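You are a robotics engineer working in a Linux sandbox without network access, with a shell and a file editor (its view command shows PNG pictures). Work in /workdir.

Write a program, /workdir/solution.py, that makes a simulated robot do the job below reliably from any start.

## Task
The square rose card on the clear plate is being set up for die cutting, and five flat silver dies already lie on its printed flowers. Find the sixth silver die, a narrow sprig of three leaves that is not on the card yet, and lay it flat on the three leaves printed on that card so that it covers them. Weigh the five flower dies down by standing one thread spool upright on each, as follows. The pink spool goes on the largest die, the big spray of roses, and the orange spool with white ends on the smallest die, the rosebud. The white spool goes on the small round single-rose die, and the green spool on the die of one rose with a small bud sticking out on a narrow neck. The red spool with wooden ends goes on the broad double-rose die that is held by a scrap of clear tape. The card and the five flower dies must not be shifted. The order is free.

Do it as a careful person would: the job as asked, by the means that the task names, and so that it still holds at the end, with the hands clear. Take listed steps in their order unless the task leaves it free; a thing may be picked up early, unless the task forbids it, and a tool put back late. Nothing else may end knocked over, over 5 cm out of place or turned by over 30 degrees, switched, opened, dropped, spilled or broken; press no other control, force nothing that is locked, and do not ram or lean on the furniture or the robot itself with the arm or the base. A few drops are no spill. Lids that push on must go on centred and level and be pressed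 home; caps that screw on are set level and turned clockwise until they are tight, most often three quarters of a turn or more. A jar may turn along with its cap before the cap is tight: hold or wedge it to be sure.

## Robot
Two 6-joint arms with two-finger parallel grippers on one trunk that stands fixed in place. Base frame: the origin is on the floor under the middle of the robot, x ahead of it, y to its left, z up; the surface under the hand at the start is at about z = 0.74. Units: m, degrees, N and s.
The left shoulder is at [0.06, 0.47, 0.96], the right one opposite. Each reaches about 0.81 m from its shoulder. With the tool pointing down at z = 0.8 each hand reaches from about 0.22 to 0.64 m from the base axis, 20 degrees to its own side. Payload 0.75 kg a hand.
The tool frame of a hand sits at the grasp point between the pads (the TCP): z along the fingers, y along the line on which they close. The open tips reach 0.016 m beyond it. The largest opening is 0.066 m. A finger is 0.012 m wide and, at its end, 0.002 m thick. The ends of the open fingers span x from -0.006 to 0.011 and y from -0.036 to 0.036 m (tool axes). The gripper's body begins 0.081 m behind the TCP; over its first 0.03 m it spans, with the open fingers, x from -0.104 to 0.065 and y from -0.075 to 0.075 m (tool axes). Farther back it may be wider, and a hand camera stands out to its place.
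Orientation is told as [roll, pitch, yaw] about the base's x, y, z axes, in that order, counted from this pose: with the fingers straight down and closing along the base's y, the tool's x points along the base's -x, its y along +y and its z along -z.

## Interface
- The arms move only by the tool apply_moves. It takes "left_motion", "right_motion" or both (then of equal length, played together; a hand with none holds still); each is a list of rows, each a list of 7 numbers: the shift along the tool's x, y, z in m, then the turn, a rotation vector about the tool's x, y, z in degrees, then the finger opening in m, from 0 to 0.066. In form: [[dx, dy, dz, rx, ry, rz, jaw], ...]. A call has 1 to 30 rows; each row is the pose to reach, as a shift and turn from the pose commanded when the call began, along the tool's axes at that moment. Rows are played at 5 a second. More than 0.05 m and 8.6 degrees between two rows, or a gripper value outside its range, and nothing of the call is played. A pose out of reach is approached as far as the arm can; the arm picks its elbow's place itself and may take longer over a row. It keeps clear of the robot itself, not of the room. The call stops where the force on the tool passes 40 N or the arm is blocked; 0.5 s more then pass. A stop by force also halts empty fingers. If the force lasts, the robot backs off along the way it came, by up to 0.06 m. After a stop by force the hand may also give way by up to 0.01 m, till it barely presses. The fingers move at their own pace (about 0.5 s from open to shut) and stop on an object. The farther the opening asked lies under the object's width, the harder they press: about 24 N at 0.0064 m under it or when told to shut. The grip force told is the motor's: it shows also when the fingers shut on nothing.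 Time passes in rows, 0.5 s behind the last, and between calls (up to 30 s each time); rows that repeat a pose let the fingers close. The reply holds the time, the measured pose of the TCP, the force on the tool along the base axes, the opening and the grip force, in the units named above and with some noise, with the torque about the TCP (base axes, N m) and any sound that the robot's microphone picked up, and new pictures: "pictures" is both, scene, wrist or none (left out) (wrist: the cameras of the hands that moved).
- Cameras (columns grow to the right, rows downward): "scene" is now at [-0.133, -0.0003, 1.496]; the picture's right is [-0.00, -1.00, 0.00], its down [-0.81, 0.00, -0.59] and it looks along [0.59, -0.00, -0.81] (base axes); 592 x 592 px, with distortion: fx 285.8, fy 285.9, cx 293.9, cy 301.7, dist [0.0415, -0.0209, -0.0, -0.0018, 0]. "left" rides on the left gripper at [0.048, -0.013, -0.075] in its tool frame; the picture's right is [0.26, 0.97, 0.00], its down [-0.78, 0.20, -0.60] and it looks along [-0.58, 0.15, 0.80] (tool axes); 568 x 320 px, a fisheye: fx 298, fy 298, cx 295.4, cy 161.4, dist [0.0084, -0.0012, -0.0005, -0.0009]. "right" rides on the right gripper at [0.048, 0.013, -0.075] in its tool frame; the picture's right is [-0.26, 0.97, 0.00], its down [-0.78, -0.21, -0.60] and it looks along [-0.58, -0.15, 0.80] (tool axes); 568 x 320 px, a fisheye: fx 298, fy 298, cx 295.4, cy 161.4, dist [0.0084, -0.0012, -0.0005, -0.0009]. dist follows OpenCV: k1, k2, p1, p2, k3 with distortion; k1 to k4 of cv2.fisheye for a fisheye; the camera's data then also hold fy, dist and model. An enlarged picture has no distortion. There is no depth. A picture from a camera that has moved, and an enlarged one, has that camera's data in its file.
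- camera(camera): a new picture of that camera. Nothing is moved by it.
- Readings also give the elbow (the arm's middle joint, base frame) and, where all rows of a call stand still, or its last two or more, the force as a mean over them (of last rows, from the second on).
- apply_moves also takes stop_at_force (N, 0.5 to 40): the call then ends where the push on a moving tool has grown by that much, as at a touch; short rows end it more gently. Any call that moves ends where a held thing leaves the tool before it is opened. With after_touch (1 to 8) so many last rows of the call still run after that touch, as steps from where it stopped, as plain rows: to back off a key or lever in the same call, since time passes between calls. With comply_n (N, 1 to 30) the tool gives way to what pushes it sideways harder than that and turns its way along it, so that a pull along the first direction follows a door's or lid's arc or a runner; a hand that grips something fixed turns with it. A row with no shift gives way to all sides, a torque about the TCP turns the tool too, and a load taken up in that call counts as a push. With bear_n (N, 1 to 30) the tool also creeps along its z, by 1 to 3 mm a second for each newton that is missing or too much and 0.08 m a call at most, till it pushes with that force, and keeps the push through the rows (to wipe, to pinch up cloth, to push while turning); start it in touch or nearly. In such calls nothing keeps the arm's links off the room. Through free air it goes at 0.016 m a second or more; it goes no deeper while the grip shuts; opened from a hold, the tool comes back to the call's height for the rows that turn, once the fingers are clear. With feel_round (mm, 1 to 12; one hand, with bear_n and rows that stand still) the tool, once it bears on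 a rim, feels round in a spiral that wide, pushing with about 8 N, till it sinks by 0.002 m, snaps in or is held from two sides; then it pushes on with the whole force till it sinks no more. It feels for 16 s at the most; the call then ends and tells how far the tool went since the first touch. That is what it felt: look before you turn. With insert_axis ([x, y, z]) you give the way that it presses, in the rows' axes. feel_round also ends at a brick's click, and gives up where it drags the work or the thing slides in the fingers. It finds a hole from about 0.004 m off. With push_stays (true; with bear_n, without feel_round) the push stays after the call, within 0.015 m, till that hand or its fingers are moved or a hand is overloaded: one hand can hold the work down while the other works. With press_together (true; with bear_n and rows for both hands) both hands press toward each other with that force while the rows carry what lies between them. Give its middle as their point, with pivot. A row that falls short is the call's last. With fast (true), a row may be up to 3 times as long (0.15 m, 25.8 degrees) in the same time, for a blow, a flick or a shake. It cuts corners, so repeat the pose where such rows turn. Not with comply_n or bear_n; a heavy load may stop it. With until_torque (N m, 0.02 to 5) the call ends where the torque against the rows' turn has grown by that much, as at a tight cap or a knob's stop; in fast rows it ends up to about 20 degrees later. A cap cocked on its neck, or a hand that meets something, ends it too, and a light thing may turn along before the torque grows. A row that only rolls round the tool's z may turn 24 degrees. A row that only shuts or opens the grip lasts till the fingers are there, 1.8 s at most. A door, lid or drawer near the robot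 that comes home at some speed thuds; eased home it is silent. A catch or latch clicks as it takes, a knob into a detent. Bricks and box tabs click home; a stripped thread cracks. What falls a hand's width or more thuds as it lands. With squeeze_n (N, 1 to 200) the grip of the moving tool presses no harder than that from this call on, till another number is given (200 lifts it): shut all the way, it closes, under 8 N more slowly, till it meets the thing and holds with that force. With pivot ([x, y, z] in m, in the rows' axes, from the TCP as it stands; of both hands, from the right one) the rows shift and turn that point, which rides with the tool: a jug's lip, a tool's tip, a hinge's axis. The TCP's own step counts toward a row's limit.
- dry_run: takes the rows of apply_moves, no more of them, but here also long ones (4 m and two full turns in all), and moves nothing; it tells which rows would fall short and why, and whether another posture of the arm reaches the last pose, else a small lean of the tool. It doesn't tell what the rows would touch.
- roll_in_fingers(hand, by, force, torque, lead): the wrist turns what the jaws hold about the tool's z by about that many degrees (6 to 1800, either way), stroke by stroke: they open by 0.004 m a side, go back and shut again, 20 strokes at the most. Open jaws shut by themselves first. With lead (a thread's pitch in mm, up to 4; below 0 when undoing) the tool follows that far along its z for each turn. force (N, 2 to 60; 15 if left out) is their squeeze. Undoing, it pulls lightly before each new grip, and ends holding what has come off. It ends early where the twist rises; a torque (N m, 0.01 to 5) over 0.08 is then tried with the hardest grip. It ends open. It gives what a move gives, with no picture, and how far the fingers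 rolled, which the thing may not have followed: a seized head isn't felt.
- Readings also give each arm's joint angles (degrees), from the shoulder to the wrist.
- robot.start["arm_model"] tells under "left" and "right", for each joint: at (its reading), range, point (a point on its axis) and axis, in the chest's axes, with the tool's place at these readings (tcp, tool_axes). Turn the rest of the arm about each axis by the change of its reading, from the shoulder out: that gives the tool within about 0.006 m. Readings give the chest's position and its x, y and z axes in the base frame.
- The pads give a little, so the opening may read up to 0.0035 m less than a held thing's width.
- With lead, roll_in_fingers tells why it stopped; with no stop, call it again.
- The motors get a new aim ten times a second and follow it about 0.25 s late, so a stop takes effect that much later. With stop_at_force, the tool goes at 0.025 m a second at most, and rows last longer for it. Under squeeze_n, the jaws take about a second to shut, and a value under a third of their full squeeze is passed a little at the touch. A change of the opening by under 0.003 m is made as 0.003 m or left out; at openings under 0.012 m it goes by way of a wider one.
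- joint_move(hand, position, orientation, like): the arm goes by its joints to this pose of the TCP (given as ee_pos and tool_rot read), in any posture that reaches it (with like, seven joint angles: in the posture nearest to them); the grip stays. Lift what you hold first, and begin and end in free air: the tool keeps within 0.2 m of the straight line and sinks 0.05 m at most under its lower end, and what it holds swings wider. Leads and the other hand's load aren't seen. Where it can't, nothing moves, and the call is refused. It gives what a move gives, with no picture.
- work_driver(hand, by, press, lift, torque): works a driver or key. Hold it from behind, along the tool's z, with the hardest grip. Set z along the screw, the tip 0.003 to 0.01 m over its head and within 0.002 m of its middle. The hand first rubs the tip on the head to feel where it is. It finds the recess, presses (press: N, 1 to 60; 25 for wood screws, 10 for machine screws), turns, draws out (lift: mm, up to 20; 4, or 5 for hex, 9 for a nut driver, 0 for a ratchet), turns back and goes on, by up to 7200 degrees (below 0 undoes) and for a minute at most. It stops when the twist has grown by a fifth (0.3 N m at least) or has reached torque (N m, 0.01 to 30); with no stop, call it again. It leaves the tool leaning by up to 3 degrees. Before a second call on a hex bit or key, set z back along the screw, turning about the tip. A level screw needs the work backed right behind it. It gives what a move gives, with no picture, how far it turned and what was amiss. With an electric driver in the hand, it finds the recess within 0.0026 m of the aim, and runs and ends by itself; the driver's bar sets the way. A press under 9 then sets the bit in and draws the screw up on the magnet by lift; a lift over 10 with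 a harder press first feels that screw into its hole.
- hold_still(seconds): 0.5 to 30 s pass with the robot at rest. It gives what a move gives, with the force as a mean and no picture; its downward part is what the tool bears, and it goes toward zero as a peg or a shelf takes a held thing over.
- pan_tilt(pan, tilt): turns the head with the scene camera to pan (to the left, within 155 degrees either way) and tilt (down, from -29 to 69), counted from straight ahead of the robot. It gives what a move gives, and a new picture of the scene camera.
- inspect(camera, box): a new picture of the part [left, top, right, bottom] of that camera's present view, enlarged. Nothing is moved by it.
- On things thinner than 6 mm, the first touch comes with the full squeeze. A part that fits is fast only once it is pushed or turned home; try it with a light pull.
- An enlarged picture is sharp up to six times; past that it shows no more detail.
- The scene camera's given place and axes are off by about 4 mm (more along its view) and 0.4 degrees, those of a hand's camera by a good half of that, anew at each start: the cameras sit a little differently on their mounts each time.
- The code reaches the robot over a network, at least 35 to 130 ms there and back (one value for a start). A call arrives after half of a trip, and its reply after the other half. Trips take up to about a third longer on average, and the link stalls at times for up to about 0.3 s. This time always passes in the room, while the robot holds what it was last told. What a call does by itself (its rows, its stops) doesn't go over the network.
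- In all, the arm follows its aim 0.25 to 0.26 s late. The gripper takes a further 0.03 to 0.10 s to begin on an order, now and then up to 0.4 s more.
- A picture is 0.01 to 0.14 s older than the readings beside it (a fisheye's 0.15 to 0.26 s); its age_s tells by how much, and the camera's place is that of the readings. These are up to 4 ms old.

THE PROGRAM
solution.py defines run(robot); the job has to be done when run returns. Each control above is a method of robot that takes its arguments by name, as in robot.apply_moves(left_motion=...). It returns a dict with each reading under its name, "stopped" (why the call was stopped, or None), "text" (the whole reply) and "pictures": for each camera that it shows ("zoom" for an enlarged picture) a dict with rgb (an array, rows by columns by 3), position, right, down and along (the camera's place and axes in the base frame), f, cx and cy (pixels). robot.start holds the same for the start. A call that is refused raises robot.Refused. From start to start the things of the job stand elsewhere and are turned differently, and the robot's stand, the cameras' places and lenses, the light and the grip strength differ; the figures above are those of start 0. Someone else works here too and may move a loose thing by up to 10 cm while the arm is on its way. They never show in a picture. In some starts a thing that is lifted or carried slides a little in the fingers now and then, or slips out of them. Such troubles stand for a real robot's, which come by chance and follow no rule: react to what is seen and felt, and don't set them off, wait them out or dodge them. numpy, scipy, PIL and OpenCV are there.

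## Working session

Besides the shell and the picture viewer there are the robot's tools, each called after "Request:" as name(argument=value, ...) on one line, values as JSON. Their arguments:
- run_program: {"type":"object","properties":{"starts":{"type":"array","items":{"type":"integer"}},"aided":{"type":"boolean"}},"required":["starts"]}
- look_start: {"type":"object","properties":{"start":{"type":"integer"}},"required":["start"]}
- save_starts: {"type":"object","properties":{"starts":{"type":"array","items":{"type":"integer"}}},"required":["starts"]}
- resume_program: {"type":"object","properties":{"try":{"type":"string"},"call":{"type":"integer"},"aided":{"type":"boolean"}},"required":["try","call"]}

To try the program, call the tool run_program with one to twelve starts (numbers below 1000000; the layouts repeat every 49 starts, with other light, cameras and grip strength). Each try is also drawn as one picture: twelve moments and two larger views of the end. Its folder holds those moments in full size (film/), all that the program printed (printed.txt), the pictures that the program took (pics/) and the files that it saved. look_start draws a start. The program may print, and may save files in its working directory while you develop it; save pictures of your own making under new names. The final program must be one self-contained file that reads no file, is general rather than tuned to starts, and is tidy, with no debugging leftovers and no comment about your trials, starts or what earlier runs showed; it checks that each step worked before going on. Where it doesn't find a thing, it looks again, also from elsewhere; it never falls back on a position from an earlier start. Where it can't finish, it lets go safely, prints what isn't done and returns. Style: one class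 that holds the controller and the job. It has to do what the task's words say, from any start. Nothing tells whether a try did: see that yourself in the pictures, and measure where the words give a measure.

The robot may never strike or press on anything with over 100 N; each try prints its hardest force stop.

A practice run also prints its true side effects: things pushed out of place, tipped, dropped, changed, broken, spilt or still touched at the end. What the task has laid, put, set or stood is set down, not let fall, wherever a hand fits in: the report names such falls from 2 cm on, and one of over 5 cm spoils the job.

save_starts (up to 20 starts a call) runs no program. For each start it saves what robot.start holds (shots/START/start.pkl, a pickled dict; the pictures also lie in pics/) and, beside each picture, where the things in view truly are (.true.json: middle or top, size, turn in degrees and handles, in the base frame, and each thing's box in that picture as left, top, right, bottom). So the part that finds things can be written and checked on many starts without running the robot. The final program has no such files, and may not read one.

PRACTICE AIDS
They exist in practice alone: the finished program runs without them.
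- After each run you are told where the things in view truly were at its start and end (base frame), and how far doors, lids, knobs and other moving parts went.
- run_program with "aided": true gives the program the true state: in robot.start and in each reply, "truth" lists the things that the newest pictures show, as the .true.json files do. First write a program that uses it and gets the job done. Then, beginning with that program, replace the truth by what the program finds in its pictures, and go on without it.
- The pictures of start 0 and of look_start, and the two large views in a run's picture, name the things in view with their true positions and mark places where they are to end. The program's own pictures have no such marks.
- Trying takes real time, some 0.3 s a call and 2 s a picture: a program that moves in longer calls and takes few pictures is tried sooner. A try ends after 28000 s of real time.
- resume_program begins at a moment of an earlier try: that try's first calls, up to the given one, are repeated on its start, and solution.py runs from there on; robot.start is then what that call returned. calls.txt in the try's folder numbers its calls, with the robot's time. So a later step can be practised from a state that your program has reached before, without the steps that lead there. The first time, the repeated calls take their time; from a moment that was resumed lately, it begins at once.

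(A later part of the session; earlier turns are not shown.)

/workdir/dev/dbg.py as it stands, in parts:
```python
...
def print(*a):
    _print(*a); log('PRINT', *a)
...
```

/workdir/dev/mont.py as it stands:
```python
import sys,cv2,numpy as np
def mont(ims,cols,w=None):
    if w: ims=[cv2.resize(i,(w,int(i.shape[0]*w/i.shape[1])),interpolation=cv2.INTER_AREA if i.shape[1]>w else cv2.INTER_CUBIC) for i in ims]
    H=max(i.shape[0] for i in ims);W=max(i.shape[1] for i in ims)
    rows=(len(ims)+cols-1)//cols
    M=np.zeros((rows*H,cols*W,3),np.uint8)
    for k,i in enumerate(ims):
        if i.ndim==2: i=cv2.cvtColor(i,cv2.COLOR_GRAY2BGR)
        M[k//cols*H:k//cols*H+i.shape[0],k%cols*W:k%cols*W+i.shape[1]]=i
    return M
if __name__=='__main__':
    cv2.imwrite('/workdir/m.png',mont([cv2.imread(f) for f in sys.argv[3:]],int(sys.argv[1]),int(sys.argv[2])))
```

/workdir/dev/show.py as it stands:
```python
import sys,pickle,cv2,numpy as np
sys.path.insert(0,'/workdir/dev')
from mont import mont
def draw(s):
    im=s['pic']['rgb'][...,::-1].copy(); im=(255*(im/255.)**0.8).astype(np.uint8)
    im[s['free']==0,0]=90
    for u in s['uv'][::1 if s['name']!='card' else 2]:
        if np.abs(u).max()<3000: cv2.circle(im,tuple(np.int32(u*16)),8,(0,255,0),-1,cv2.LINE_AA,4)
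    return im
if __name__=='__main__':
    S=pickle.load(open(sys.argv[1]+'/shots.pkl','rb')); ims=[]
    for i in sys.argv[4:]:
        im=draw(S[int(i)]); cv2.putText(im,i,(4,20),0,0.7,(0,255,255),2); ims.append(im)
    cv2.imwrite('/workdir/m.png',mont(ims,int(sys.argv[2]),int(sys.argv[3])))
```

```bash
cd /workdir && for s in 6 9; do echo == $s; grep -B22 -A3 "STOPPED" runs/020_start$s/log.txt | cut -c1-140; done;  for s in 7 8; do echo == $s; grep -E "leaf|see_held.*0.01" runs/020_start$s/log.txt | cut -c1-130 | tail -n +8; done
```

```text
== 6
  move c30 t39 r to [ 552.6 -234.4  851.1] miss [-0.5  0.3  1.1] h29 l8
  move c31 t42 r to [ 566.1 -226.9  881.1] miss [ 0.1 -0.1 -0.1] h29 l8
  move c32 t44 r to [ 493.3 -268.   908. ] miss [ 0.3  0.1 -1.4] h29 l10
   #17 leaf 0.93 n244 d [ 1.  -1.3  1. ] [ 0.   0.1 -0.8] at [ 515.5 -257.1  836.1] yaw 28.3 tilt 0.1
   #18 lid 0.63 n76 d [0.1 0.4 0. ] [-0.1  0.  -0. ] at [ 522.6 -251.7  836.1] yaw -0.0 tilt 0.1
  see_overhang c33 t44 [8.8 1.4 0. ]
  move c34 t46 r to [ 493.9 -267.6  873.2] miss [ 0.2  0.9 -0.3] h41 l22
   #19 leaf 0.83 n217 d [ 0.4  1.2 -0.4] [-0.1  0.2  0.1] at [ 515.3 -255.9  835.7] yaw 28.4 tilt 0.2
  move c36 t48 r to [ 493.7 -266.5  857.8] miss [ 0.6 -0.5  1.2] h41 l22
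   #20 leaf 0.73 n191 d [ 0.5  0.5 -0.7] [-0.1  0.3  0.1] at [ 515.5 -255.3  835. ] yaw 28.5 tilt 0.3
  settle c37 t48 r to [ 493.9 -265.8  856.1] miss [ 0.8  0.1 -0.5] h42 l22
  move c38 t51 r to [ 493.9 -265.8  852.1] miss [ 0.3 -0.2  0.9] h42 l22
  settle c38 t51 r to [ 493.9 -265.8  852.1] miss [ 0.3 -0.2  0.9] h42 l22
      TRUE leaf trio die (0.513, -0.253, 0.838, -84.0, 2)
      TRUE bead jar lid (0.52, -0.249, 0.829, -91.0, 0)
  grip c39 t52 ('right', 0) 0.012
      TRUE leaf trio die (0.507, -0.254, 0.848, -83.0, 2)
  move c40 t54 r to [ 490.4 -267.7  864.1] miss [0.8 0.5 1.7] h42 l22
   #21 leaf 0.82 n159 d [0.5 1.5 1.4] [-1.   0.   6.3] at [ 510.  -255.   846.8] yaw 36.0 tilt 1.3
   #22 leaf 0.81 n157 d [0.4 1.5 1.4] [-1.4  0.1  6.3] at [ 509.9 -255.   846.9] yaw 36.1 tilt 1.7
  see_held c41 t54 [-16.5  -3.9  23.3] [-21.6   1.  -53.1] 0.012
      TRUE leaf trio die (0.537, -0.187, 0.741, 99.0, 0)
   STOPPED 42 stopped in row 7 (right hand): the held thing left the tool; the commanded pose is now the measured one
PRINT the right arm was stopped: stopped in row 7 (right hand): the held thing left the tool; the commanded pose is now the measured one
  grip c43 t58 ('right', 0) 0.0
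  move c44 t60 r to [ 487.1 -166.1  890. ] miss [ -2.   -1.9 -10.3] h37 l22
== 9
  move c27 t38 r to [ 539.4 -229.7  851.7] miss [-1.2  0.4  1.4] h29 l8
      TRUE leaf trio die (0.512, -0.255, 0.837, -92.0, 0)
  move c28 t40 r to [ 552.8 -222.2  881.7] miss [ 0.2 -0.5  0.6] h29 l8
  move c29 t42 r to [ 480.3 -263.4  908.5] miss [0.6 1.4 1.2] h29 l10
   #18 leaf 0.91 n239 d [0.3 2.4 0.9] [ 0.   0.1 -2. ] at [ 500.1 -249.6  836.5] yaw 27.3 tilt 0.1
   #19 lid 0.75 n90 d [0.3 0.5 0. ] [-0.  0.  0.] at [ 507.4 -244.1  836.6] yaw -0.0 tilt 0.1
  see_overhang c30 t42 [9.  1.6 0. ]
  move c31 t45 r to [ 478.3 -259.7  873.7] miss [-1.3 -0.6  0.2] h40 l22
   #20 leaf 0.80 n209 d [-0.1 -1.5  0.5] [ 0.   0.2 -0. ] at [ 500.7 -250.9  837. ] yaw 27.3 tilt 0.2
  move c33 t47 r to [ 478.9 -261.1  859.1] miss [ 0.4 -0.8  1.2] h40 l22
   #21 leaf 0.84 n220 d [-0.4 -0.1 -0.3] [0.  0.2 0. ] at [ 500.4 -251.2  836.7] yaw 27.4 tilt 0.2
  settle c37 t52 r to [ 478.6 -261.4  857.8] miss [ 0.4 -0.1  1.2] h40 l22
  move c38 t53 r to [ 478.6 -261.4  853.8] miss [0.2 1.1 2. ] h40 l22
  settle c42 t58 r to [ 478.6 -261.4  853.8] miss [-0.3 -0.4 -0.6] h40 l22
      TRUE leaf trio die (0.51, -0.252, 0.838, -81.0, 4)
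  grip c43 t60 ('right', 0) 0.0118
      TRUE leaf trio die (0.506, -0.255, 0.851, -82.0, 5)
  move c44 t62 r to [ 475.1 -263.2  865.8] miss [-0.   0.6 -0.6] h40 l22
   #22 leaf 0.77 n146 d [-0.4  3.9  1.6] [-0.6 -1.5  9.9] at [ 494.4 -250.6  850.6] yaw 37.0 tilt 1.9
   #23 leaf 0.82 n152 d [0.  3.9 1.3] [-4.6 -2.1 10.1] at [ 494.7 -250.4  850.2] yaw 37.3 tilt 5.2
  see_held c45 t62 [-15.6  -2.3  23.4] [-20.2   0.8 -53.6] 0.0118
      TRUE leaf trio die (0.512, -0.158, 0.741, 113.0, 180)
   STOPPED 46 stopped in row 9 (right hand): the held thing left the tool; the commanded pose is now the measured one
PRINT the right arm was stopped: stopped in row 9 (right hand): the held thing left the tool; the commanded pose is now the measured one
  grip c47 t67 ('right', 0) 0.0
  move c48 t69 r to [ 479.8 -125.6  890. ] miss [ -3.5  -1.7 -11.2] h32 l21
== 7
   #21 leaf 0.77 n202 d [-0.9 -0.1  0.4] [0.  0.5 0.1] at [ 464.7 -250.8  836.3] yaw 27.1 tilt 0.5
      TRUE leaf trio die (0.463, -0.257, 0.837, -92.0, 0)
      TRUE leaf trio die (0.459, -0.258, 0.849, -92.0, 0)
   #22 leaf 0.72 n123 d [ 2.2 -1.3 -0.5] [-0.2  0.3  0.1] at [ 463.7 -252.2  848. ] yaw 27.2 tilt 0.4
   #23 leaf 0.73 n125 d [ 2.7 -1.3 -0.9] [0.8 0.  0.1] at [ 464.1 -252.   847.6] yaw 27.2 tilt 0.9
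  see_held c42 t55 [-17.2  -6.9  25. ] [-21.6   0.  -53.1] 0.012
      TRUE leaf trio die (0.474, -0.057, 0.851, -93.0, 0)
      TRUE leaf trio die (0.474, -0.056, 0.78, -93.0, 0)
   #24 leaf 0.68 n117 d [-0.3  0.   0.2] [-0.5 -0.4 -0.2] at [476.1 -50.5 778.9] yaw 26.1 tilt 0.7
   #25 leaf 0.69 n118 d [-0.4  0.   0.3] [-0.7 -0.3 -0.2] at [476.1 -50.5 778.9] yaw 26.1 tilt 0.9
  see_held c45 t61 [-16.9  -6.8  24.7] [-21.3   0.6 -53.2] 0.012
      TRUE leaf trio die (0.476, -0.056, 0.757, -93.0, 1)
   #27 leaf 0.71 n120 d [ 0.  0. -0.] [-0.8  0.2  0. ] at [477.5 -50.3 756.7] yaw 26.1 tilt 0.8
   #28 leaf 0.72 n122 d [-0.1  0.   0.1] [-1.1  0.2  0. ] at [477.3 -50.4 756.8] yaw 26.1 tilt 1.0
  see_held c48 t64 [-17.   -6.8  24.7] [-21.7   1.4 -53. ] 0.012
      TRUE leaf trio die (0.476, -0.056, 0.752, -92.0, 1)
      TRUE leaf trio die (0.475, -0.057, 0.75, -92.0, 2)
      TRUE leaf trio die (0.475, -0.057, 0.751, -92.0, 2)
   #30 leaf 0.70 n120 d [ 0.4 -0.  -0.2] [ 2.1  0.2 -0.1] at [477.2 -50.9 750.1] yaw 26.1 tilt 2.3
   #31 leaf 0.71 n122 d [ 0.9 -0.  -0.6] [ 3.2 -0.  -0.2] at [477.6 -50.7 749.7] yaw 26.1 tilt 3.4
  see_held c53 t69 [-17.3  -6.9  25.1] [-21.4  -0.7 -53.2] 0.012
      TRUE leaf trio die (0.475, -0.056, 0.746, -92.0, 0)
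   #33 leaf 0.84 n220 d [-0.1 -0.2  0.2] [0.  0.  0.2] at [476.8 -50.5 745.9] yaw 26.4 tilt 0.0
== 8
   #22 leaf 0.79 n207 d [ 0.1 -0.1 -0.3] [-0.1  0.3 -0.1] at [ 564.6 -201.   835.8] yaw 30.9 tilt 0.4
      TRUE leaf trio die (0.562, -0.206, 0.837, -88.0, 1)
      TRUE leaf trio die (0.557, -0.209, 0.848, -87.0, 1)
   #23 leaf 0.71 n104 d [ 0.1 -0.   0.3] [0.1 0.2 0.7] at [ 560.1 -204.   846.9] yaw 32.0 tilt 0.5
   #24 leaf 0.71 n104 d [ 0.2 -0.   0.3] [0.1 0.2 0.7] at [ 560.1 -204.   846.9] yaw 32.0 tilt 0.5
  see_held c41 t54 [-14.   -6.2  26. ] [-27.1  -0.1 -50.5] 0.0119
      TRUE leaf trio die (0.574, -0.006, 0.85, -93.0, 1)
      TRUE leaf trio die (0.572, -0.006, 0.778, -93.0, 1)
   #25 leaf 0.70 n103 d [ 0.3 -0.   0.1] [-0.5 -0.6  0. ] at [572.4  -2.1 777.5] yaw 26.5 tilt 0.4
   #26 leaf 0.70 n105 d [ 0.6 -0.  -0.1] [-0.3 -0.8  0. ] at [572.6  -1.9 777.3] yaw 26.4 tilt 0.5
  see_held c44 t60 [-14.3  -6.3  26.1] [-26.6   0.5 -50.7] 0.0119
      TRUE leaf trio die (0.575, -0.005, 0.758, -92.0, 1)
   #28 leaf 0.62 n92 d [ 0.5  0.1 -0.3] [ 0.1 -0.1  0.1] at [573.8  -1.  758. ] yaw 26.3 tilt 0.2
   #29 leaf 0.63 n93 d [ 0.6  0.1 -0.4] [-0.2 -0.2  0.1] at [574.   -0.9 757.9] yaw 26.3 tilt 0.5
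  see_held c47 t63 [-14.6  -6.4  26.5] [-26.5   0.5 -50.8] 0.0119
      TRUE leaf trio die (0.576, -0.006, 0.752, -92.0, 1)
      TRUE leaf trio die (0.575, -0.006, 0.752, -93.0, 2)
      TRUE leaf trio die (0.575, -0.005, 0.752, -92.0, 2)
   #31 leaf 0.70 n104 d [-1.3 -0.2  0.9] [-2.5  0.9 -0. ] at [572.6  -2.1 752.9] yaw 26.3 tilt 2.7
   #32 leaf 0.71 n103 d [-2.2 -0.3  1.5] [-3.6  1.3  0. ] at [571.8  -2.6 753.5] yaw 26.3 tilt 3.8
  see_held c52 t68 [-13.9  -6.2  25.2] [-27.7   2.7 -50.1] 0.0119
      TRUE leaf trio die (0.575, -0.005, 0.746, -92.0, 0)
   #34 leaf 0.90 n236 d [0.3 1.1 0.1] [-0.   0.1  0.1] at [573.3  -0.8 745.8] yaw 26.3 tilt 0.1
```

```bash
cd /workdir && sed -n 38,44p runs/020_start6/calls.txt | cut -c1-1500; python3 dev/show.py runs/020_start6 3 500 20 21; cp m.png m1.png;  python3 dev/show.py runs/020_start9 3 500 21 23; cp m.png m2.png; python3 dev/show.py runs/020_start7 3 500 21 23; python3 -c "
import cv2,numpy as np
a=[cv2.imread(f)[:500,:1000] for f in ('m1.png','m2.png','m.png')]
cv2.imwrite('m.png',np.hstack([np.vstack([x[:,:500],x[:,500:]]) for x in a]))"
```

```text
38 50.6 s apply_moves
39 52.4 s apply_moves
40 54.4 s apply_moves
41 54.4 s inspect
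42 57.1 s apply_moves
43 58.5 s apply_moves
44 60.3 s apply_moves
```

View /workdir/m.png

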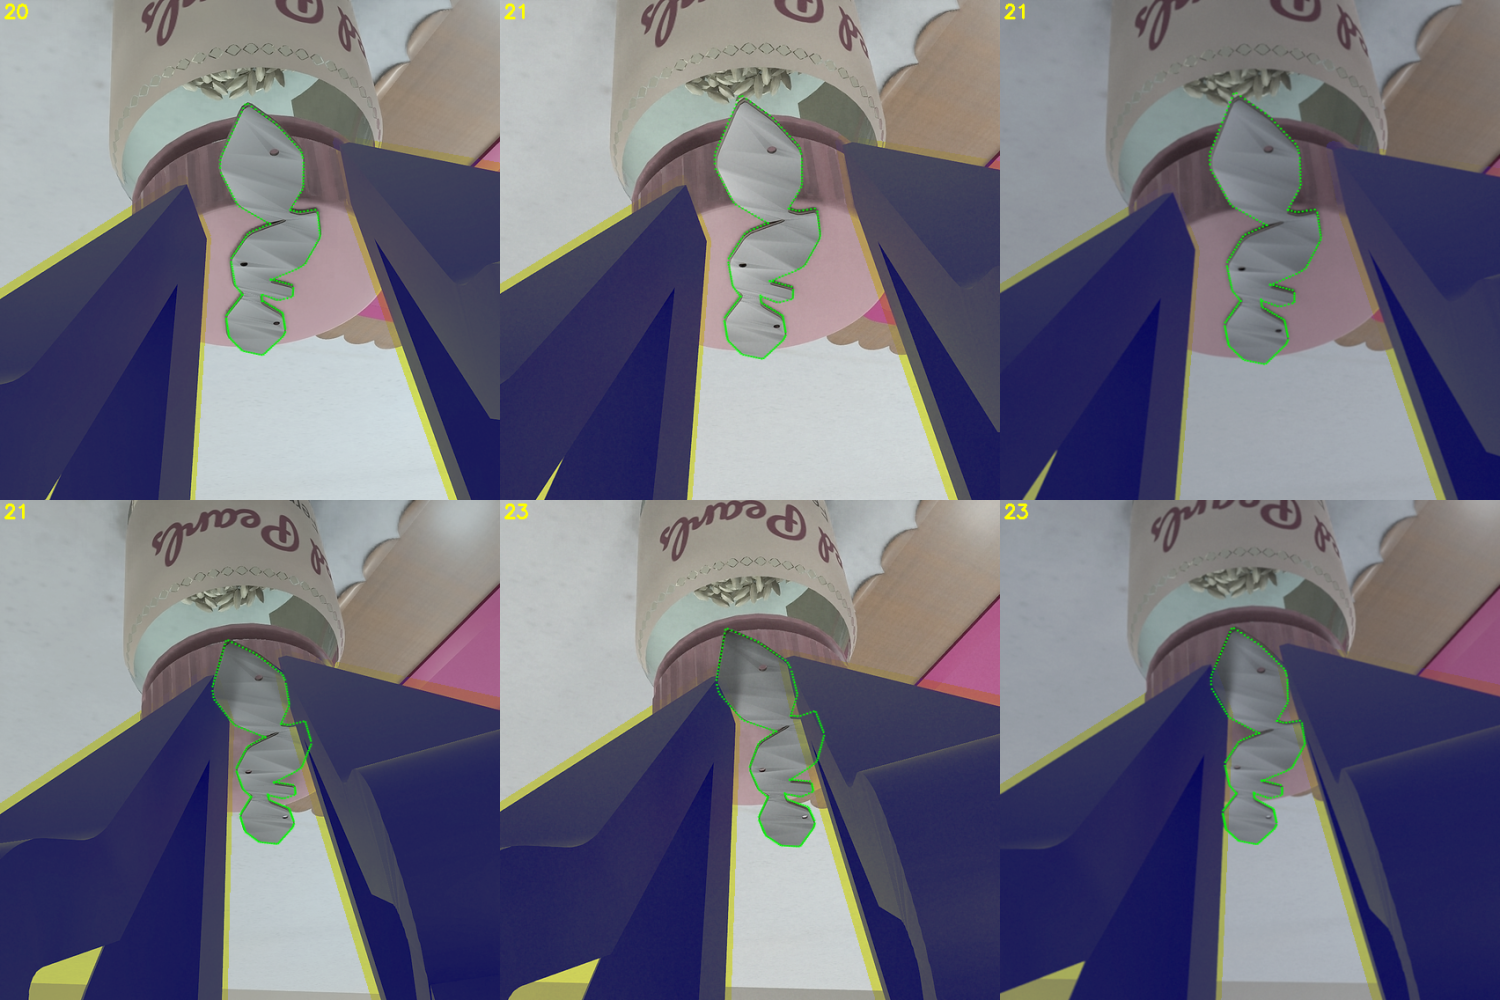

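```bash
cd /workdir && cat > solution.py <<'E'
import numpy as np
from scipy.spatial.transform import Rotation as R
def leaf(r): return [(t['centre'],t['yaw'],t['tilt']) for t in r.get('truth',[]) if 'leaf trio' in t['name']]
def run(robot):
    print(list(robot.start))
    for k in range(4):
        r=robot.hold_still(seconds=2); print('still',r['t'],r['right_opening'],r['right_grasp_force'],leaf(r))
    A=R.from_euler('xyz',r['right_tool_rot'],degrees=True).as_matrix()@np.diag([-1,1,-1])
    d=A.T@[0,0.02,0.0]
    for k in range(8):
        r=robot.apply_moves(right_motion=[[*map(float,d*s),0,0,0,0.0] for s in (0.5,1)]); print(r['t'],r['right_ee_pos'],r['right_opening'],r['right_grasp_force'],leaf(r),r['stopped'])
        if r['stopped']: break
E
```

```text
(no output)
```

Request:
resume_program(try="020_start6", call=40, aided=true)

```text
start 6: the program ran to its end; ended at 67 s after 6 calls; force stops 0; side effects: none; picture: runs/021_start6/film.png
truly, at the start (base frame, m): leaf trio die middle [0.521, -0.251, 0.837], turned -90.0 degrees; leaves printed on the pink topper top [0.525, -0.056, 0.746], turned -92.0 degrees; thread spool middle [0.322, 0.175, 0.762], turned -95.0 degrees; rose spray die middle [0.47, 0.021, 0.746], turned -92.0 degrees; thread spool middle [0.333, -0.134, 0.762], turned 92.0 degrees; rose and bud die middle [0.444, -0.038, 0.746], turned -92.0 degrees; thread spool middle [0.315, 0.113, 0.762], turned -155.0 degrees; double rose die middle [0.528, 0.043, 0.746], turned -92.0 degrees; thread spool middle [0.401, 0.232, 0.762], turned -82.0 degrees; single rose die middle [0.54, -0.014, 0.746], turned -92.0 degrees; thread spool middle [0.306, -0.06, 0.762], turned -43.0 degrees; rosebud die middle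 [0.492, -0.048, 0.746], turned -92.0 degrees; bead jar lid middle [0.52, -0.25, 0.829], turned -90.0 degrees; lamp head middle [0.627, 0.163, 1.196], turned to -0.0 degrees (shut 0.0, open 60.0); bead jar middle [0.52, -0.25, 0.786], turned -90.0 degrees; brown non-stick liner middle [0.474, 0.034, 0.74], turned -90.0 degrees
truly, at the end (base frame, m): leaf trio die middle [0.544, -0.196, 0.741], turned -48.0 degrees; leaves printed on the pink topper top [0.525, -0.056, 0.746], turned -92.0 degrees; thread spool middle [0.322, 0.175, 0.762], turned -95.0 degrees; rose spray die middle [0.47, 0.021, 0.746], turned -92.0 degrees; thread spool middle [0.333, -0.134, 0.762], turned 92.0 degrees; rose and bud die middle [0.444, -0.038, 0.746], turned -92.0 degrees; thread spool middle [0.315, 0.113, 0.762], turned -155.0 degrees; double rose die middle [0.528, 0.043, 0.746], turned -92.0 degrees; thread spool middle [0.401, 0.232, 0.762], turned -82.0 degrees; single rose die middle [0.54, -0.014, 0.746], turned -92.0 degrees; thread spool middle [0.306, -0.06, 0.762], turned -43.0 degrees; rosebud die middle [0.492, -0.048, 0.746], turned -92.0 degrees; bead jar lid middle [0.52, -0.249, 0.829], turned -91.0 degrees; bead jar middle [0.52, -0.249, 0.786], turned -91.0 degrees; pink rose topper card middle [0.489, 0.001, 0.746], turned -92.0 degrees; scored cutting plate middle [0.468, 0.001, 0.744], turned -91.0 degrees
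truly, parts that move: lamp head turns from 0 (shut) to 60 (open) degrees: -0 at the start, -0 to -0 on the way, -0 at the end
['stopped', 'text', 't', 'left_ee_pos', 'left_tool_rot', 'left_wrist_force', 'left_moment', 'left_opening', 'left_grasp_force', 'left_joint angles', 'left_elbow', 'right_ee_pos', 'right_tool_rot', 'right_wrist_force', 'right_moment', 'right_opening', 'right_grasp_force', 'right_joint angles', 'right_elbow', "right joints allow a turn about the tool's z of", 'chest position', 'chest axes', 'head pan, tilt', 'truth', 'pictures', 'arm_model']
still 56.9 0.012 11.1 [([0.507, -0.254, 0.849], -83.0, 2)]
still 59.5 0.012 11.5 [([0.507, -0.254, 0.849], -83.0, 2)]
still 62.1 0.012 10.7 [([0.507, -0.254, 0.849], -83.0, 2)]
still 64.7 0.012 10.9 [([0.507, -0.255, 0.85], -83.0, 2)]
65.7 [0.4846, -0.2461, 0.8725] 0.012 10.9 [([0.506, -0.236, 0.857], -83.0, 2)] None
67.4 [0.4846, -0.2261, 0.8783] 0.0 25.3 [([0.544, -0.196, 0.741], -48.0, 179)] stopped in row 2 (right hand): the held thing left the tool; the commanded pose is now the measured one
```

```bash
cd /workdir && cat > solution.py <<'E'
import numpy as np
from scipy.spatial.transform import Rotation as R
def leaf(r): return [(t['centre'],t['yaw'],t['tilt']) for t in r.get('truth',[]) if 'leaf trio' in t['name']]
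def run(robot):
    r=robot.apply_moves(right_motion=[[0]*7]*3,squeeze_n=200); print(r['t'],r['right_opening'],r['right_grasp_force'],leaf(r))
    A=R.from_euler('xyz',r['right_tool_rot'],degrees=True).as_matrix()@np.diag([-1,1,-1])
    d=A.T@[0,0.008,0.0]
    for k in range(20):
        r=robot.apply_moves(right_motion=[[*map(float,d*s),0,0,0,0.0] for s in (0.5,1)]); print(r['t'],r['right_ee_pos'],r['right_opening'],r['right_grasp_force'],leaf(r),r['stopped'])
        if r['stopped']: print(r['text']); break
E
```

```text
(no output)
```

Request:
resume_program(try="020_start6", call=40, aided=true)

```text
start 6: the program ran to its end; ended at 60 s after 5 calls; force stops 0; side effects: die leaves was dropped, not set down; picture: runs/022_start6/film.png
truly, at the start (base frame, m): leaf trio die middle [0.521, -0.251, 0.837], turned -90.0 degrees; leaves printed on the pink topper top [0.525, -0.056, 0.746], turned -92.0 degrees; thread spool middle [0.322, 0.175, 0.762], turned -95.0 degrees; rose spray die middle [0.47, 0.021, 0.746], turned -92.0 degrees; thread spool middle [0.333, -0.134, 0.762], turned 92.0 degrees; rose and bud die middle [0.444, -0.038, 0.746], turned -92.0 degrees; thread spool middle [0.315, 0.113, 0.762], turned -155.0 degrees; double rose die middle [0.528, 0.043, 0.746], turned -92.0 degrees; thread spool middle [0.401, 0.232, 0.762], turned -82.0 degrees; single rose die middle [0.54, -0.014, 0.746], turned -92.0 degrees; thread spool middle [0.306, -0.06, 0.762], turned -43.0 degrees; rosebud die middle [0.492, -0.048, 0.746], turned -92.0 degrees; bead jar lid middle [0.52, -0.25, 0.829], turned -90.0 degrees; lamp head middle [0.627, 0.163, 1.196], turned to -0.0 degrees (shut 0.0, open 60.0); bead jar middle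 [0.52, -0.25, 0.786], turned -90.0 degrees; brown non-stick liner middle [0.474, 0.034, 0.74], turned -90.0 degrees
truly, at the end (base frame, m): leaf trio die middle [0.48, -0.199, 0.741], turned -42.0 degrees; leaves printed on the pink topper top [0.525, -0.056, 0.746], turned -92.0 degrees; thread spool middle [0.322, 0.175, 0.762], turned -95.0 degrees; rose spray die middle [0.47, 0.021, 0.746], turned -92.0 degrees; thread spool middle [0.333, -0.134, 0.762], turned 92.0 degrees; rose and bud die middle [0.444, -0.038, 0.746], turned -92.0 degrees; thread spool middle [0.315, 0.113, 0.762], turned -155.0 degrees; double rose die middle [0.528, 0.043, 0.746], turned -92.0 degrees; thread spool middle [0.401, 0.232, 0.762], turned -82.0 degrees; single rose die middle [0.54, -0.014, 0.746], turned -92.0 degrees; thread spool middle [0.306, -0.06, 0.762], turned -43.0 degrees; rosebud die middle [0.492, -0.048, 0.746], turned -92.0 degrees; bead jar lid middle [0.52, -0.249, 0.829], turned -91.0 degrees; bead jar middle [0.52, -0.249, 0.786], turned -91.0 degrees; pink rose topper card middle [0.489, 0.001, 0.746], turned -92.0 degrees; frosted plastic shim middle [0.341, 0.424, 0.74], turned -52.0 degrees
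truly, parts that move: lamp head turns from 0 (shut) to 60 (open) degrees: -0 at the start, -0 to -0 on the way, -0 at the end
55.5 0.0114 30.8 [([0.507, -0.254, 0.849], -83.0, 2)]
56.5 [0.483, -0.2597, 0.8647] 0.0114 31.6 [([0.504, -0.249, 0.849], -83.0, 2)] None
57.5 [0.4836, -0.2499, 0.8689] 0.0114 31.5 [([0.505, -0.24, 0.854], -83.0, 2)] None
58.5 [0.4839, -0.2416, 0.8736] 0.0114 31.6 [([0.506, -0.232, 0.859], -83.0, 2)] None
60.1 [0.4839, -0.2342, 0.8762] 0.0 25.9 [([0.48, -0.199, 0.741], -42.0, 1)] stopped in row 2 (right hand): the held thing left the tool; the commanded pose is now the measured one
t: 60.1
left_ee_pos: [0.32, 0.3669, 1.0035]
left_tool_rot: [0.0, -0.8, -30.3]
left_wrist_force: [3.1, -0.6, 2.7]
left_moment: [0.17, 0.35, 0.01]
left_opening: 0.066
left_grasp_force: 0.0
left_joint angles: [21.6, -14.3, 0.0, 116.3, 0.1, 77.2, -8.7]
left_elbow: [0.045, 0.4762, 1.265]
right_ee_pos: [0.4839, -0.2342, 0.8762]
right_tool_rot: [-0.6, -24.4, 38.9]
right_wrist_force: [-2.4, -1.7, -0.5]
right_moment: [0.09, -0.3, -0.09]
right_opening: 0.0
right_grasp_force: 25.9
right_joint angles: [27.4, 19.0, 0.0, 104.6, 7.6, 32.7, -16.9]
right_elbow: [0.1969, -0.3991, 1.2239]
right joints allow a turn about the tool's z of: [190.0, -160.0]
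chest position: [-0.0002, 0.0001, 0.9599]
chest axes: [[1.0, 0.0, 0.0], [0.0, 1.0, 0.0], [0.0, 0.0, 1.0]]
head pan, tilt: [5.7, 49.1]
heard: thud
stopped in row 2 (right hand): the held thing left the tool; the commanded pose is now the measured one
```

```bash
cd /workdir && echo ==8; grep -B8 -A8 "STOPPED" runs/020_start8/log.txt | cut -c1-150; echo ==7; grep -B16 -A6 "TRUE rosebud" runs/020_start7/log.txt | cut -c1-140 | grep -v "#.*spool"; echo ==6; grep -B16 -A5 "TRUE double" runs/020_start6/log.txt | cut -c1-140| grep -v "#.*spool";  echo ==9; grep -B14 -A5 "TRUE double" runs/020_start9/log.txt | cut -c1-140| grep -v "#.*spool"
```

```text
==8
      TRUE thread spool (0.589, 0.038, 0.768, 155.0, 1)
  move c83 t110 l to [586.3  42.2 785.8] miss [ 0.9 -1.2  2.6] h-39 l26
      TRUE thread spool (0.588, 0.037, 0.768, 155.0, 0)
      TRUE single rose die (0.591, 0.036, 0.746, -92.0, 0)
      TRUE thread spool (0.589, 0.037, 0.772, 155.0, 0)
  settle c85 t113 l to [586.3  42.2 785.8] miss [ 0.3  0.5 -0.6] h-39 l26
      TRUE thread spool (0.589, 0.037, 0.768, 155.0, 0)
  grip c86 t114 ('left', 0.038) 0.0386
   STOPPED 87 stopped in row 3 (left hand): the force on the tool passed its limit at 40 N (the readings are from after the stop); the commanded pose 
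PRINT the left arm was stopped: stopped in row 3 (left hand): the force on the tool passed its limit at 40 N (the readings are from after the stop); t
  move c88 t118 l to [544.4  74.6 890. ] miss [-1.8  1.9 -4.7] h-39 l26
  move c90 t122 l to [ 320.   366.6 1000. ] miss [ 0.  -1.2 -2.8] h-31 l0
survey c92 t122 w(587,41) r(357,128) o(352,55) p(362,292) g(364,-50)
route c92 t122 red left cost 1.6 [ 18.  -79.1] [576.5  97.1 746.5]
  move c93 t126 l to [352.1 153.7 858.3] miss [ 2.8 -2.7  4.3] h-79 l18
   #64 spool 0.77 n137 d [-0.3  0.1 -1.6] [-0.   0.1 -0. ] at [356.8 127.6 738.7] yaw -0.0 tilt 0.1
  move c95 t128 l to [354.6 139.5 812. ] miss [-1.8  2.2 -0.6] h-79 l18
==7
  move c123 t165 r to [444.4 -37.8 798.3] miss [ 0.7  0.4 -0.5] h39 l14
  see_held c124 t165 [10.9  0.  36. ] [-14.2   0.1 -55.5] 0.023
   #88 card 0.75 n339 d [-0.2 -0.7  0.1] [-0.2 -0.1 -0.2] at [440.    5.7 745.8] yaw -2.0 tilt 0.2
      TRUE thread spool (0.442, -0.044, 0.778, 130.0, 0)
  move c126 t167 r to [444.5 -37.8 790.6] miss [-1.  -1.5 -2.6] h39 l14
  see_held c127 t167 [10.9 -0.2 36. ] [-14.2   0.4 -55.5] 0.023
      TRUE thread spool (0.442, -0.045, 0.776, 130.0, 0)
  settle c128 t169 r to [444.4 -37.8 790.6] miss [-1.1 -0.3 -0.4] h39 l14
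      TRUE thread spool (0.441, -0.046, 0.772, 130.0, 0)
  move c129 t171 r to [444.4 -37.8 786.6] miss [-0.2  0.3 -0.3] h39 l14
  settle c129 t171 r to [444.4 -37.8 786.6] miss [-0.2  0.3 -0.3] h39 l14
      TRUE thread spool (0.44, -0.042, 0.768, 130.0, 0)
      TRUE rosebud die (0.441, -0.044, 0.746, -92.0, 0)
  grip c130 t172 ('right', 0.038) 0.038
  move c131 t174 r to [435.1 -46.4 835.2] miss [0.4 0.6 2.9] h39 l14
  move c133 t178 r to [ 320.  -366.7 1000. ] miss [-0.9  0.3 -2.4] h31 l0
survey c135 t178 w(490,-8) r(477,49) o(442,-37) p(285,244) g(280,-83)
route c135 t178 pink left cost 2.5 [ 6.  -5.2] [418.6  28.1 746.5]
==6
  see_held c125 t164 [10.5  0.5 36.6] [-14.1  -0.5 -55.5] 0.0231
      TRUE thread spool (0.528, 0.043, 0.782, -122.0, 0)
  move c126 t168 l to [527.3  40.4 798.8] miss [-0.4  0.   2.2] h-42 l14
  see_held c127 t168 [10.4  0.8 37.3] [-14.3  -0.6 -55.5] 0.0231
   #87 card 0.59 n297 d [ 0.7  1.4 -0.3] [0.  0.3 0.3] at [487.4   0.6 745.4] yaw -1.7 tilt 0.3
      TRUE thread spool (0.53, 0.043, 0.783, -122.0, 1)
  move c129 t170 l to [526.9  40.6 791.7] miss [-2.8  1.9 -6.8] h-42 l14
      TRUE thread spool (0.531, 0.043, 0.783, -122.0, 1)
  see_held c130 t170 [10.4  0.8 37.2] [-14.3  -0.7 -55.5] 0.0231
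      TRUE thread spool (0.526, 0.046, 0.768, -122.0, 1)
      TRUE thread spool (0.524, 0.048, 0.769, -122.0, 1)
      TRUE double rose die (0.527, 0.044, 0.746, -92.0, 0)
      TRUE thread spool (0.526, 0.047, 0.77, -122.0, 0)
      TRUE thread spool (0.527, 0.046, 0.774, -122.0, 0)
  settle c134 t175 l to [526.9  40.6 791.7] miss [ 0.7 -0.8  3. ] h-42 l14
      TRUE thread spool (0.528, 0.044, 0.776, -122.0, 1)
  move c135 t176 l to [526.9  40.6 787.7] miss [-0.6  0.5 -3.1] h-42 l14
      TRUE thread spool (0.527, 0.044, 0.768, -122.0, 1)
      TRUE thread spool (0.525, 0.047, 0.768, -122.0, 0)
      TRUE double rose die (0.526, 0.046, 0.746, -92.0, 0)
      TRUE thread spool (0.531, 0.045, 0.775, -122.0, 1)
      TRUE double rose die (0.525, 0.047, 0.746, -92.0, 0)
      TRUE thread spool (0.53, 0.045, 0.775, -122.0, 1)
  settle c139 t181 l to [526.9  40.6 787.7] miss [-2.4 -0.1 -2.2] h-42 l14
      TRUE thread spool (0.531, 0.048, 0.768, -123.0, 1)
  grip c140 t182 ('left', 0.038) 0.0382
  move c141 t185 l to [520.7  49.4 838.5] miss [0.2 0.2 7.8] h-42 l14
==9
  see_held c126 t176 [ 8.2  0.4 34.2] [-13.1   0.1 -55.8] 0.0229
      TRUE thread spool (0.526, 0.044, 0.782, 64.0, 2)
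  move c127 t180 l to [517.7  48.5 795.9] miss [0.4 0.7 2.1] h-53 l13
  see_held c128 t180 [ 8.7 -0.8 33.9] [-13.4   1.5 -55.7] 0.0226
   #90 card 0.74 n403 d [ 1.1 -1.1 -1.8] [ 0.4 -0.3  0.1] at [479.3   5.6 743.9] yaw -1.8 tilt 0.5
      TRUE thread spool (0.526, 0.043, 0.768, 65.0, 1)
  move c130 t183 l to [518.2  48.4 788. ] miss [1.5 0.1 6.7] h-53 l14
  see_held c131 t183 [ 8.8 -0.9 33.9] [-13.5   1.6 -55.7] 0.0226
      TRUE thread spool (0.527, 0.044, 0.768, 65.0, 1)
      TRUE double rose die (0.529, 0.044, 0.746, -92.0, 0)
      TRUE thread spool (0.528, 0.046, 0.768, 65.0, 1)
      TRUE double rose die (0.529, 0.045, 0.746, -92.0, 0)
      TRUE thread spool (0.528, 0.045, 0.772, 65.0, 0)
      TRUE double rose die (0.529, 0.046, 0.746, -92.0, 0)
      TRUE thread spool (0.527, 0.043, 0.774, 65.0, 0)
  settle c135 t188 l to [518.2  48.4 788. ] miss [1.1 0.4 1. ] h-53 l14
      TRUE thread spool (0.527, 0.042, 0.769, 65.0, 0)
  move c136 t190 l to [518.2  48.4 784. ] miss [1.  0.7 1.5] h-53 l14
  settle c136 t190 l to [518.2  48.4 784. ] miss [1.  0.7 1.5] h-53 l14
```

```bash
cd /workdir && ls && wc -l src/*.py && cat build.sh && cat src/00_head.py src/10_geom.py src/25_const.py
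```

```text
__pycache__
build.sh
dev
m.png
m1.png
m2.png
pics
runs
shots
solution.py
src
src_v0
src_v1
start0
tab.py
   16 src/00_head.py
   96 src/10_geom.py
   52 src/20_shapes.py
   39 src/25_const.py
  292 src/30_vision.py
   55 src/40_room.py
  276 src/50_ctrl.py
   93 src/55_look.py
  291 src/60_job.py
 1210 total
#!/bin/bash
cd /workdir; cat src/*.py "$@" > solution.py; python3 -m py_compile solution.py
"""Lay the leaf die on the card's printed leaves and stand a thread spool on each flower die.

The scene camera finds the things roughly. The hand cameras then fit outline models to the edges
in their pictures, which tells where the fingers truly are and what they hold.
Poses are 4x4 matrices, twists are [shift, rotation vector]; units are m and rad unless named.
"""
from types import SimpleNamespace

import cv2
import numpy as np
from numpy.linalg import inv, norm
from scipy.optimize import linear_sum_assignment
from scipy.spatial.transform import Rotation

cv2.setNumThreads(1)
rad = np.radians


# ---------------------------------------------------------------- geometry

def frame(position, axes=None):
    pose = np.eye(4)
    pose[:3, 3] = position
    if axes is not None:
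        pose[:3, :3] = axes
    return pose


def turn(vector):
    return cv2.Rodrigues(np.asarray(vector, float))[0]


def turn_of(axes):
    return Rotation.from_matrix(axes).as_rotvec()


def twist(six):
    return frame(six[:3], turn(six[3:]))


def twist_of(pose):
    return np.r_[pose[:3, 3], turn_of(pose[:3, :3])]


def nudged(pose, six):
    """The pose shifted, and turned about its own origin, along the base axes."""
    return frame(pose[:3, 3] + six[:3], turn(six[3:]) @ pose[:3, :3])


def gap(goal, pose):
    """The nudge that takes pose to goal."""
    return np.r_[goal[:3, 3] - pose[:3, 3], turn_of(goal[:3, :3] @ pose[:3, :3].T)]


def adjoint(pose):
    axes = pose[:3, :3]
    matrix = np.kron(np.eye(2), axes)
    matrix[:3, 3:] = np.cross(np.eye(3), pose[:3, 3]) @ axes
    return matrix


def apply(pose, points):
    return np.asarray(points) @ pose[:3, :3].T + pose[:3, 3]


def flat(position, yaw=0.0):
    return frame(position, turn([0, 0, yaw]))


def yaw_of(pose):
    return np.arctan2(pose[1, 0], pose[0, 0])


def heading_of(tool):
    return np.arctan2(-tool[0, 1], tool[1, 1])


def level(pose):
    return flat(pose[:3, 3], yaw_of(pose))


def wrap(angle):
    return (angle + np.pi) % (2 * np.pi) - np.pi


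def raised(pose, height):
    return frame(pose[:3, 3] + [0, 0, height], pose[:3, :3])


def spread(shift, angle):
    """Covariance of a twist from its standard deviations (one or three of each)."""
    return np.diag(np.r_[np.broadcast_to(shift, 3), np.broadcast_to(angle, 3)] ** 2)


FINGERS_DOWN = np.diag([-1.0, 1.0, -1.0])


def hand_pose(point, heading, lean, held=(0, 0, 0)):
    """The tool leaning toward heading, closing level, with its point `held` at `point`."""
    axes = turn([0, 0, heading]) @ turn([0, -lean, 0]) @ FINGERS_DOWN
    return frame(np.asarray(point) - axes @ held, axes)


def outline(text):
    """A counter-clockwise polygon in m from pairs in mm."""
    points = np.array([pair.split(",") for pair in text.split()], float) / 1000
    return points if cv2.contourArea(np.float32(points), True) > 0 else points[::-1]


def centroid(polygon):
    moments = cv2.moments(np.float32(polygon * 1000))
    return np.array([moments["m10"], moments["m01"]]) / moments["m00"] / 1000

TABLE_Z = 0.7403
CARD_Z = 0.7457
CARD_HALF = 0.0762
DIE_THICK = 0.0008
LID_RADIUS, LID_Z, JAR_RADIUS = 0.0248, 0.836, 0.031

# The leaf die's x runs along the sprig. It is pushed at its far tip and pinched across its near leaf.
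LEAF = "leaf"
LEAF_ON_CARD = flat([0.0384, -0.0555, 0], rad(28))
LEAF_TIP = np.array([0.0364, 0.0005, 0])
LEAF_PINCH = flat([-0.0258, 0.0006, -0.0024], rad(13))

SPOOL_RADIUS, SPOOL_HEIGHT, THREAD_RADIUS = 0.014, 0.043, 0.0123
SPOOL_MIDDLE = np.array([0, 0, SPOOL_HEIGHT / 2])
# A spool's rims as (radius, height): top, hole, under the top flange, the thread's lower end, two of the foot.
SPOOL_RIMS = [(0.014, 0.042), (0.003, 0.043), (0.0139, 0.0387), (0.0123, 0.0073), (0.014, 0.0042), (0.014, 0.001)]
# Each spool's die and tints (see spool_tints), the farthest die first.
SPOOLS = {
    "white": ("single rose", (0.08, -0.05, 0.02)),
    "red": ("double rose", (0.98, -0.09, 0.52)),
    "orange": ("rosebud", (0.6, -0.68, 0.03)),
    "pink": ("rose spray", (0.48, 0.13, 0.02)),
    "green": ("rose and bud", (-0.5, -0.52, 0.03)),
}

# The shut finger's silhouette in the tool frame: outer edge, the tip's two corners, far edge.
FINGER = np.array([[12.7, 11.5, -4.1], [9.0, 0.15, 17.4], [-1.1, -0.1, 16.7], [-13.6, 3.3, -18.5]]) / 1000
FINGERTIP = FINGER[1] * [1, 0, 1]
SPOOL_HOLD = np.array([0.0045, 0, 0.015])
OPEN, ROUND_SPOOL, OFF_SPOOL = 0.066, 0.046, 0.038
HANDS = ("right", "left")
JOINTS = [0, 1, 3, 4, 5, 6]
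UPPER_ARM, FOREARM, WRIST_TO_TCP, WRIST_REACH = 0.306, 0.3, 0.2, 0.592
PLATFORM_X, PLATFORM_Z = 0.18, 0.84
CLEAR_Z = 0.89
IMPOSSIBLE = 100
RELAY_X, RELAY_COST = -0.172, 3
TRIES = 6
```

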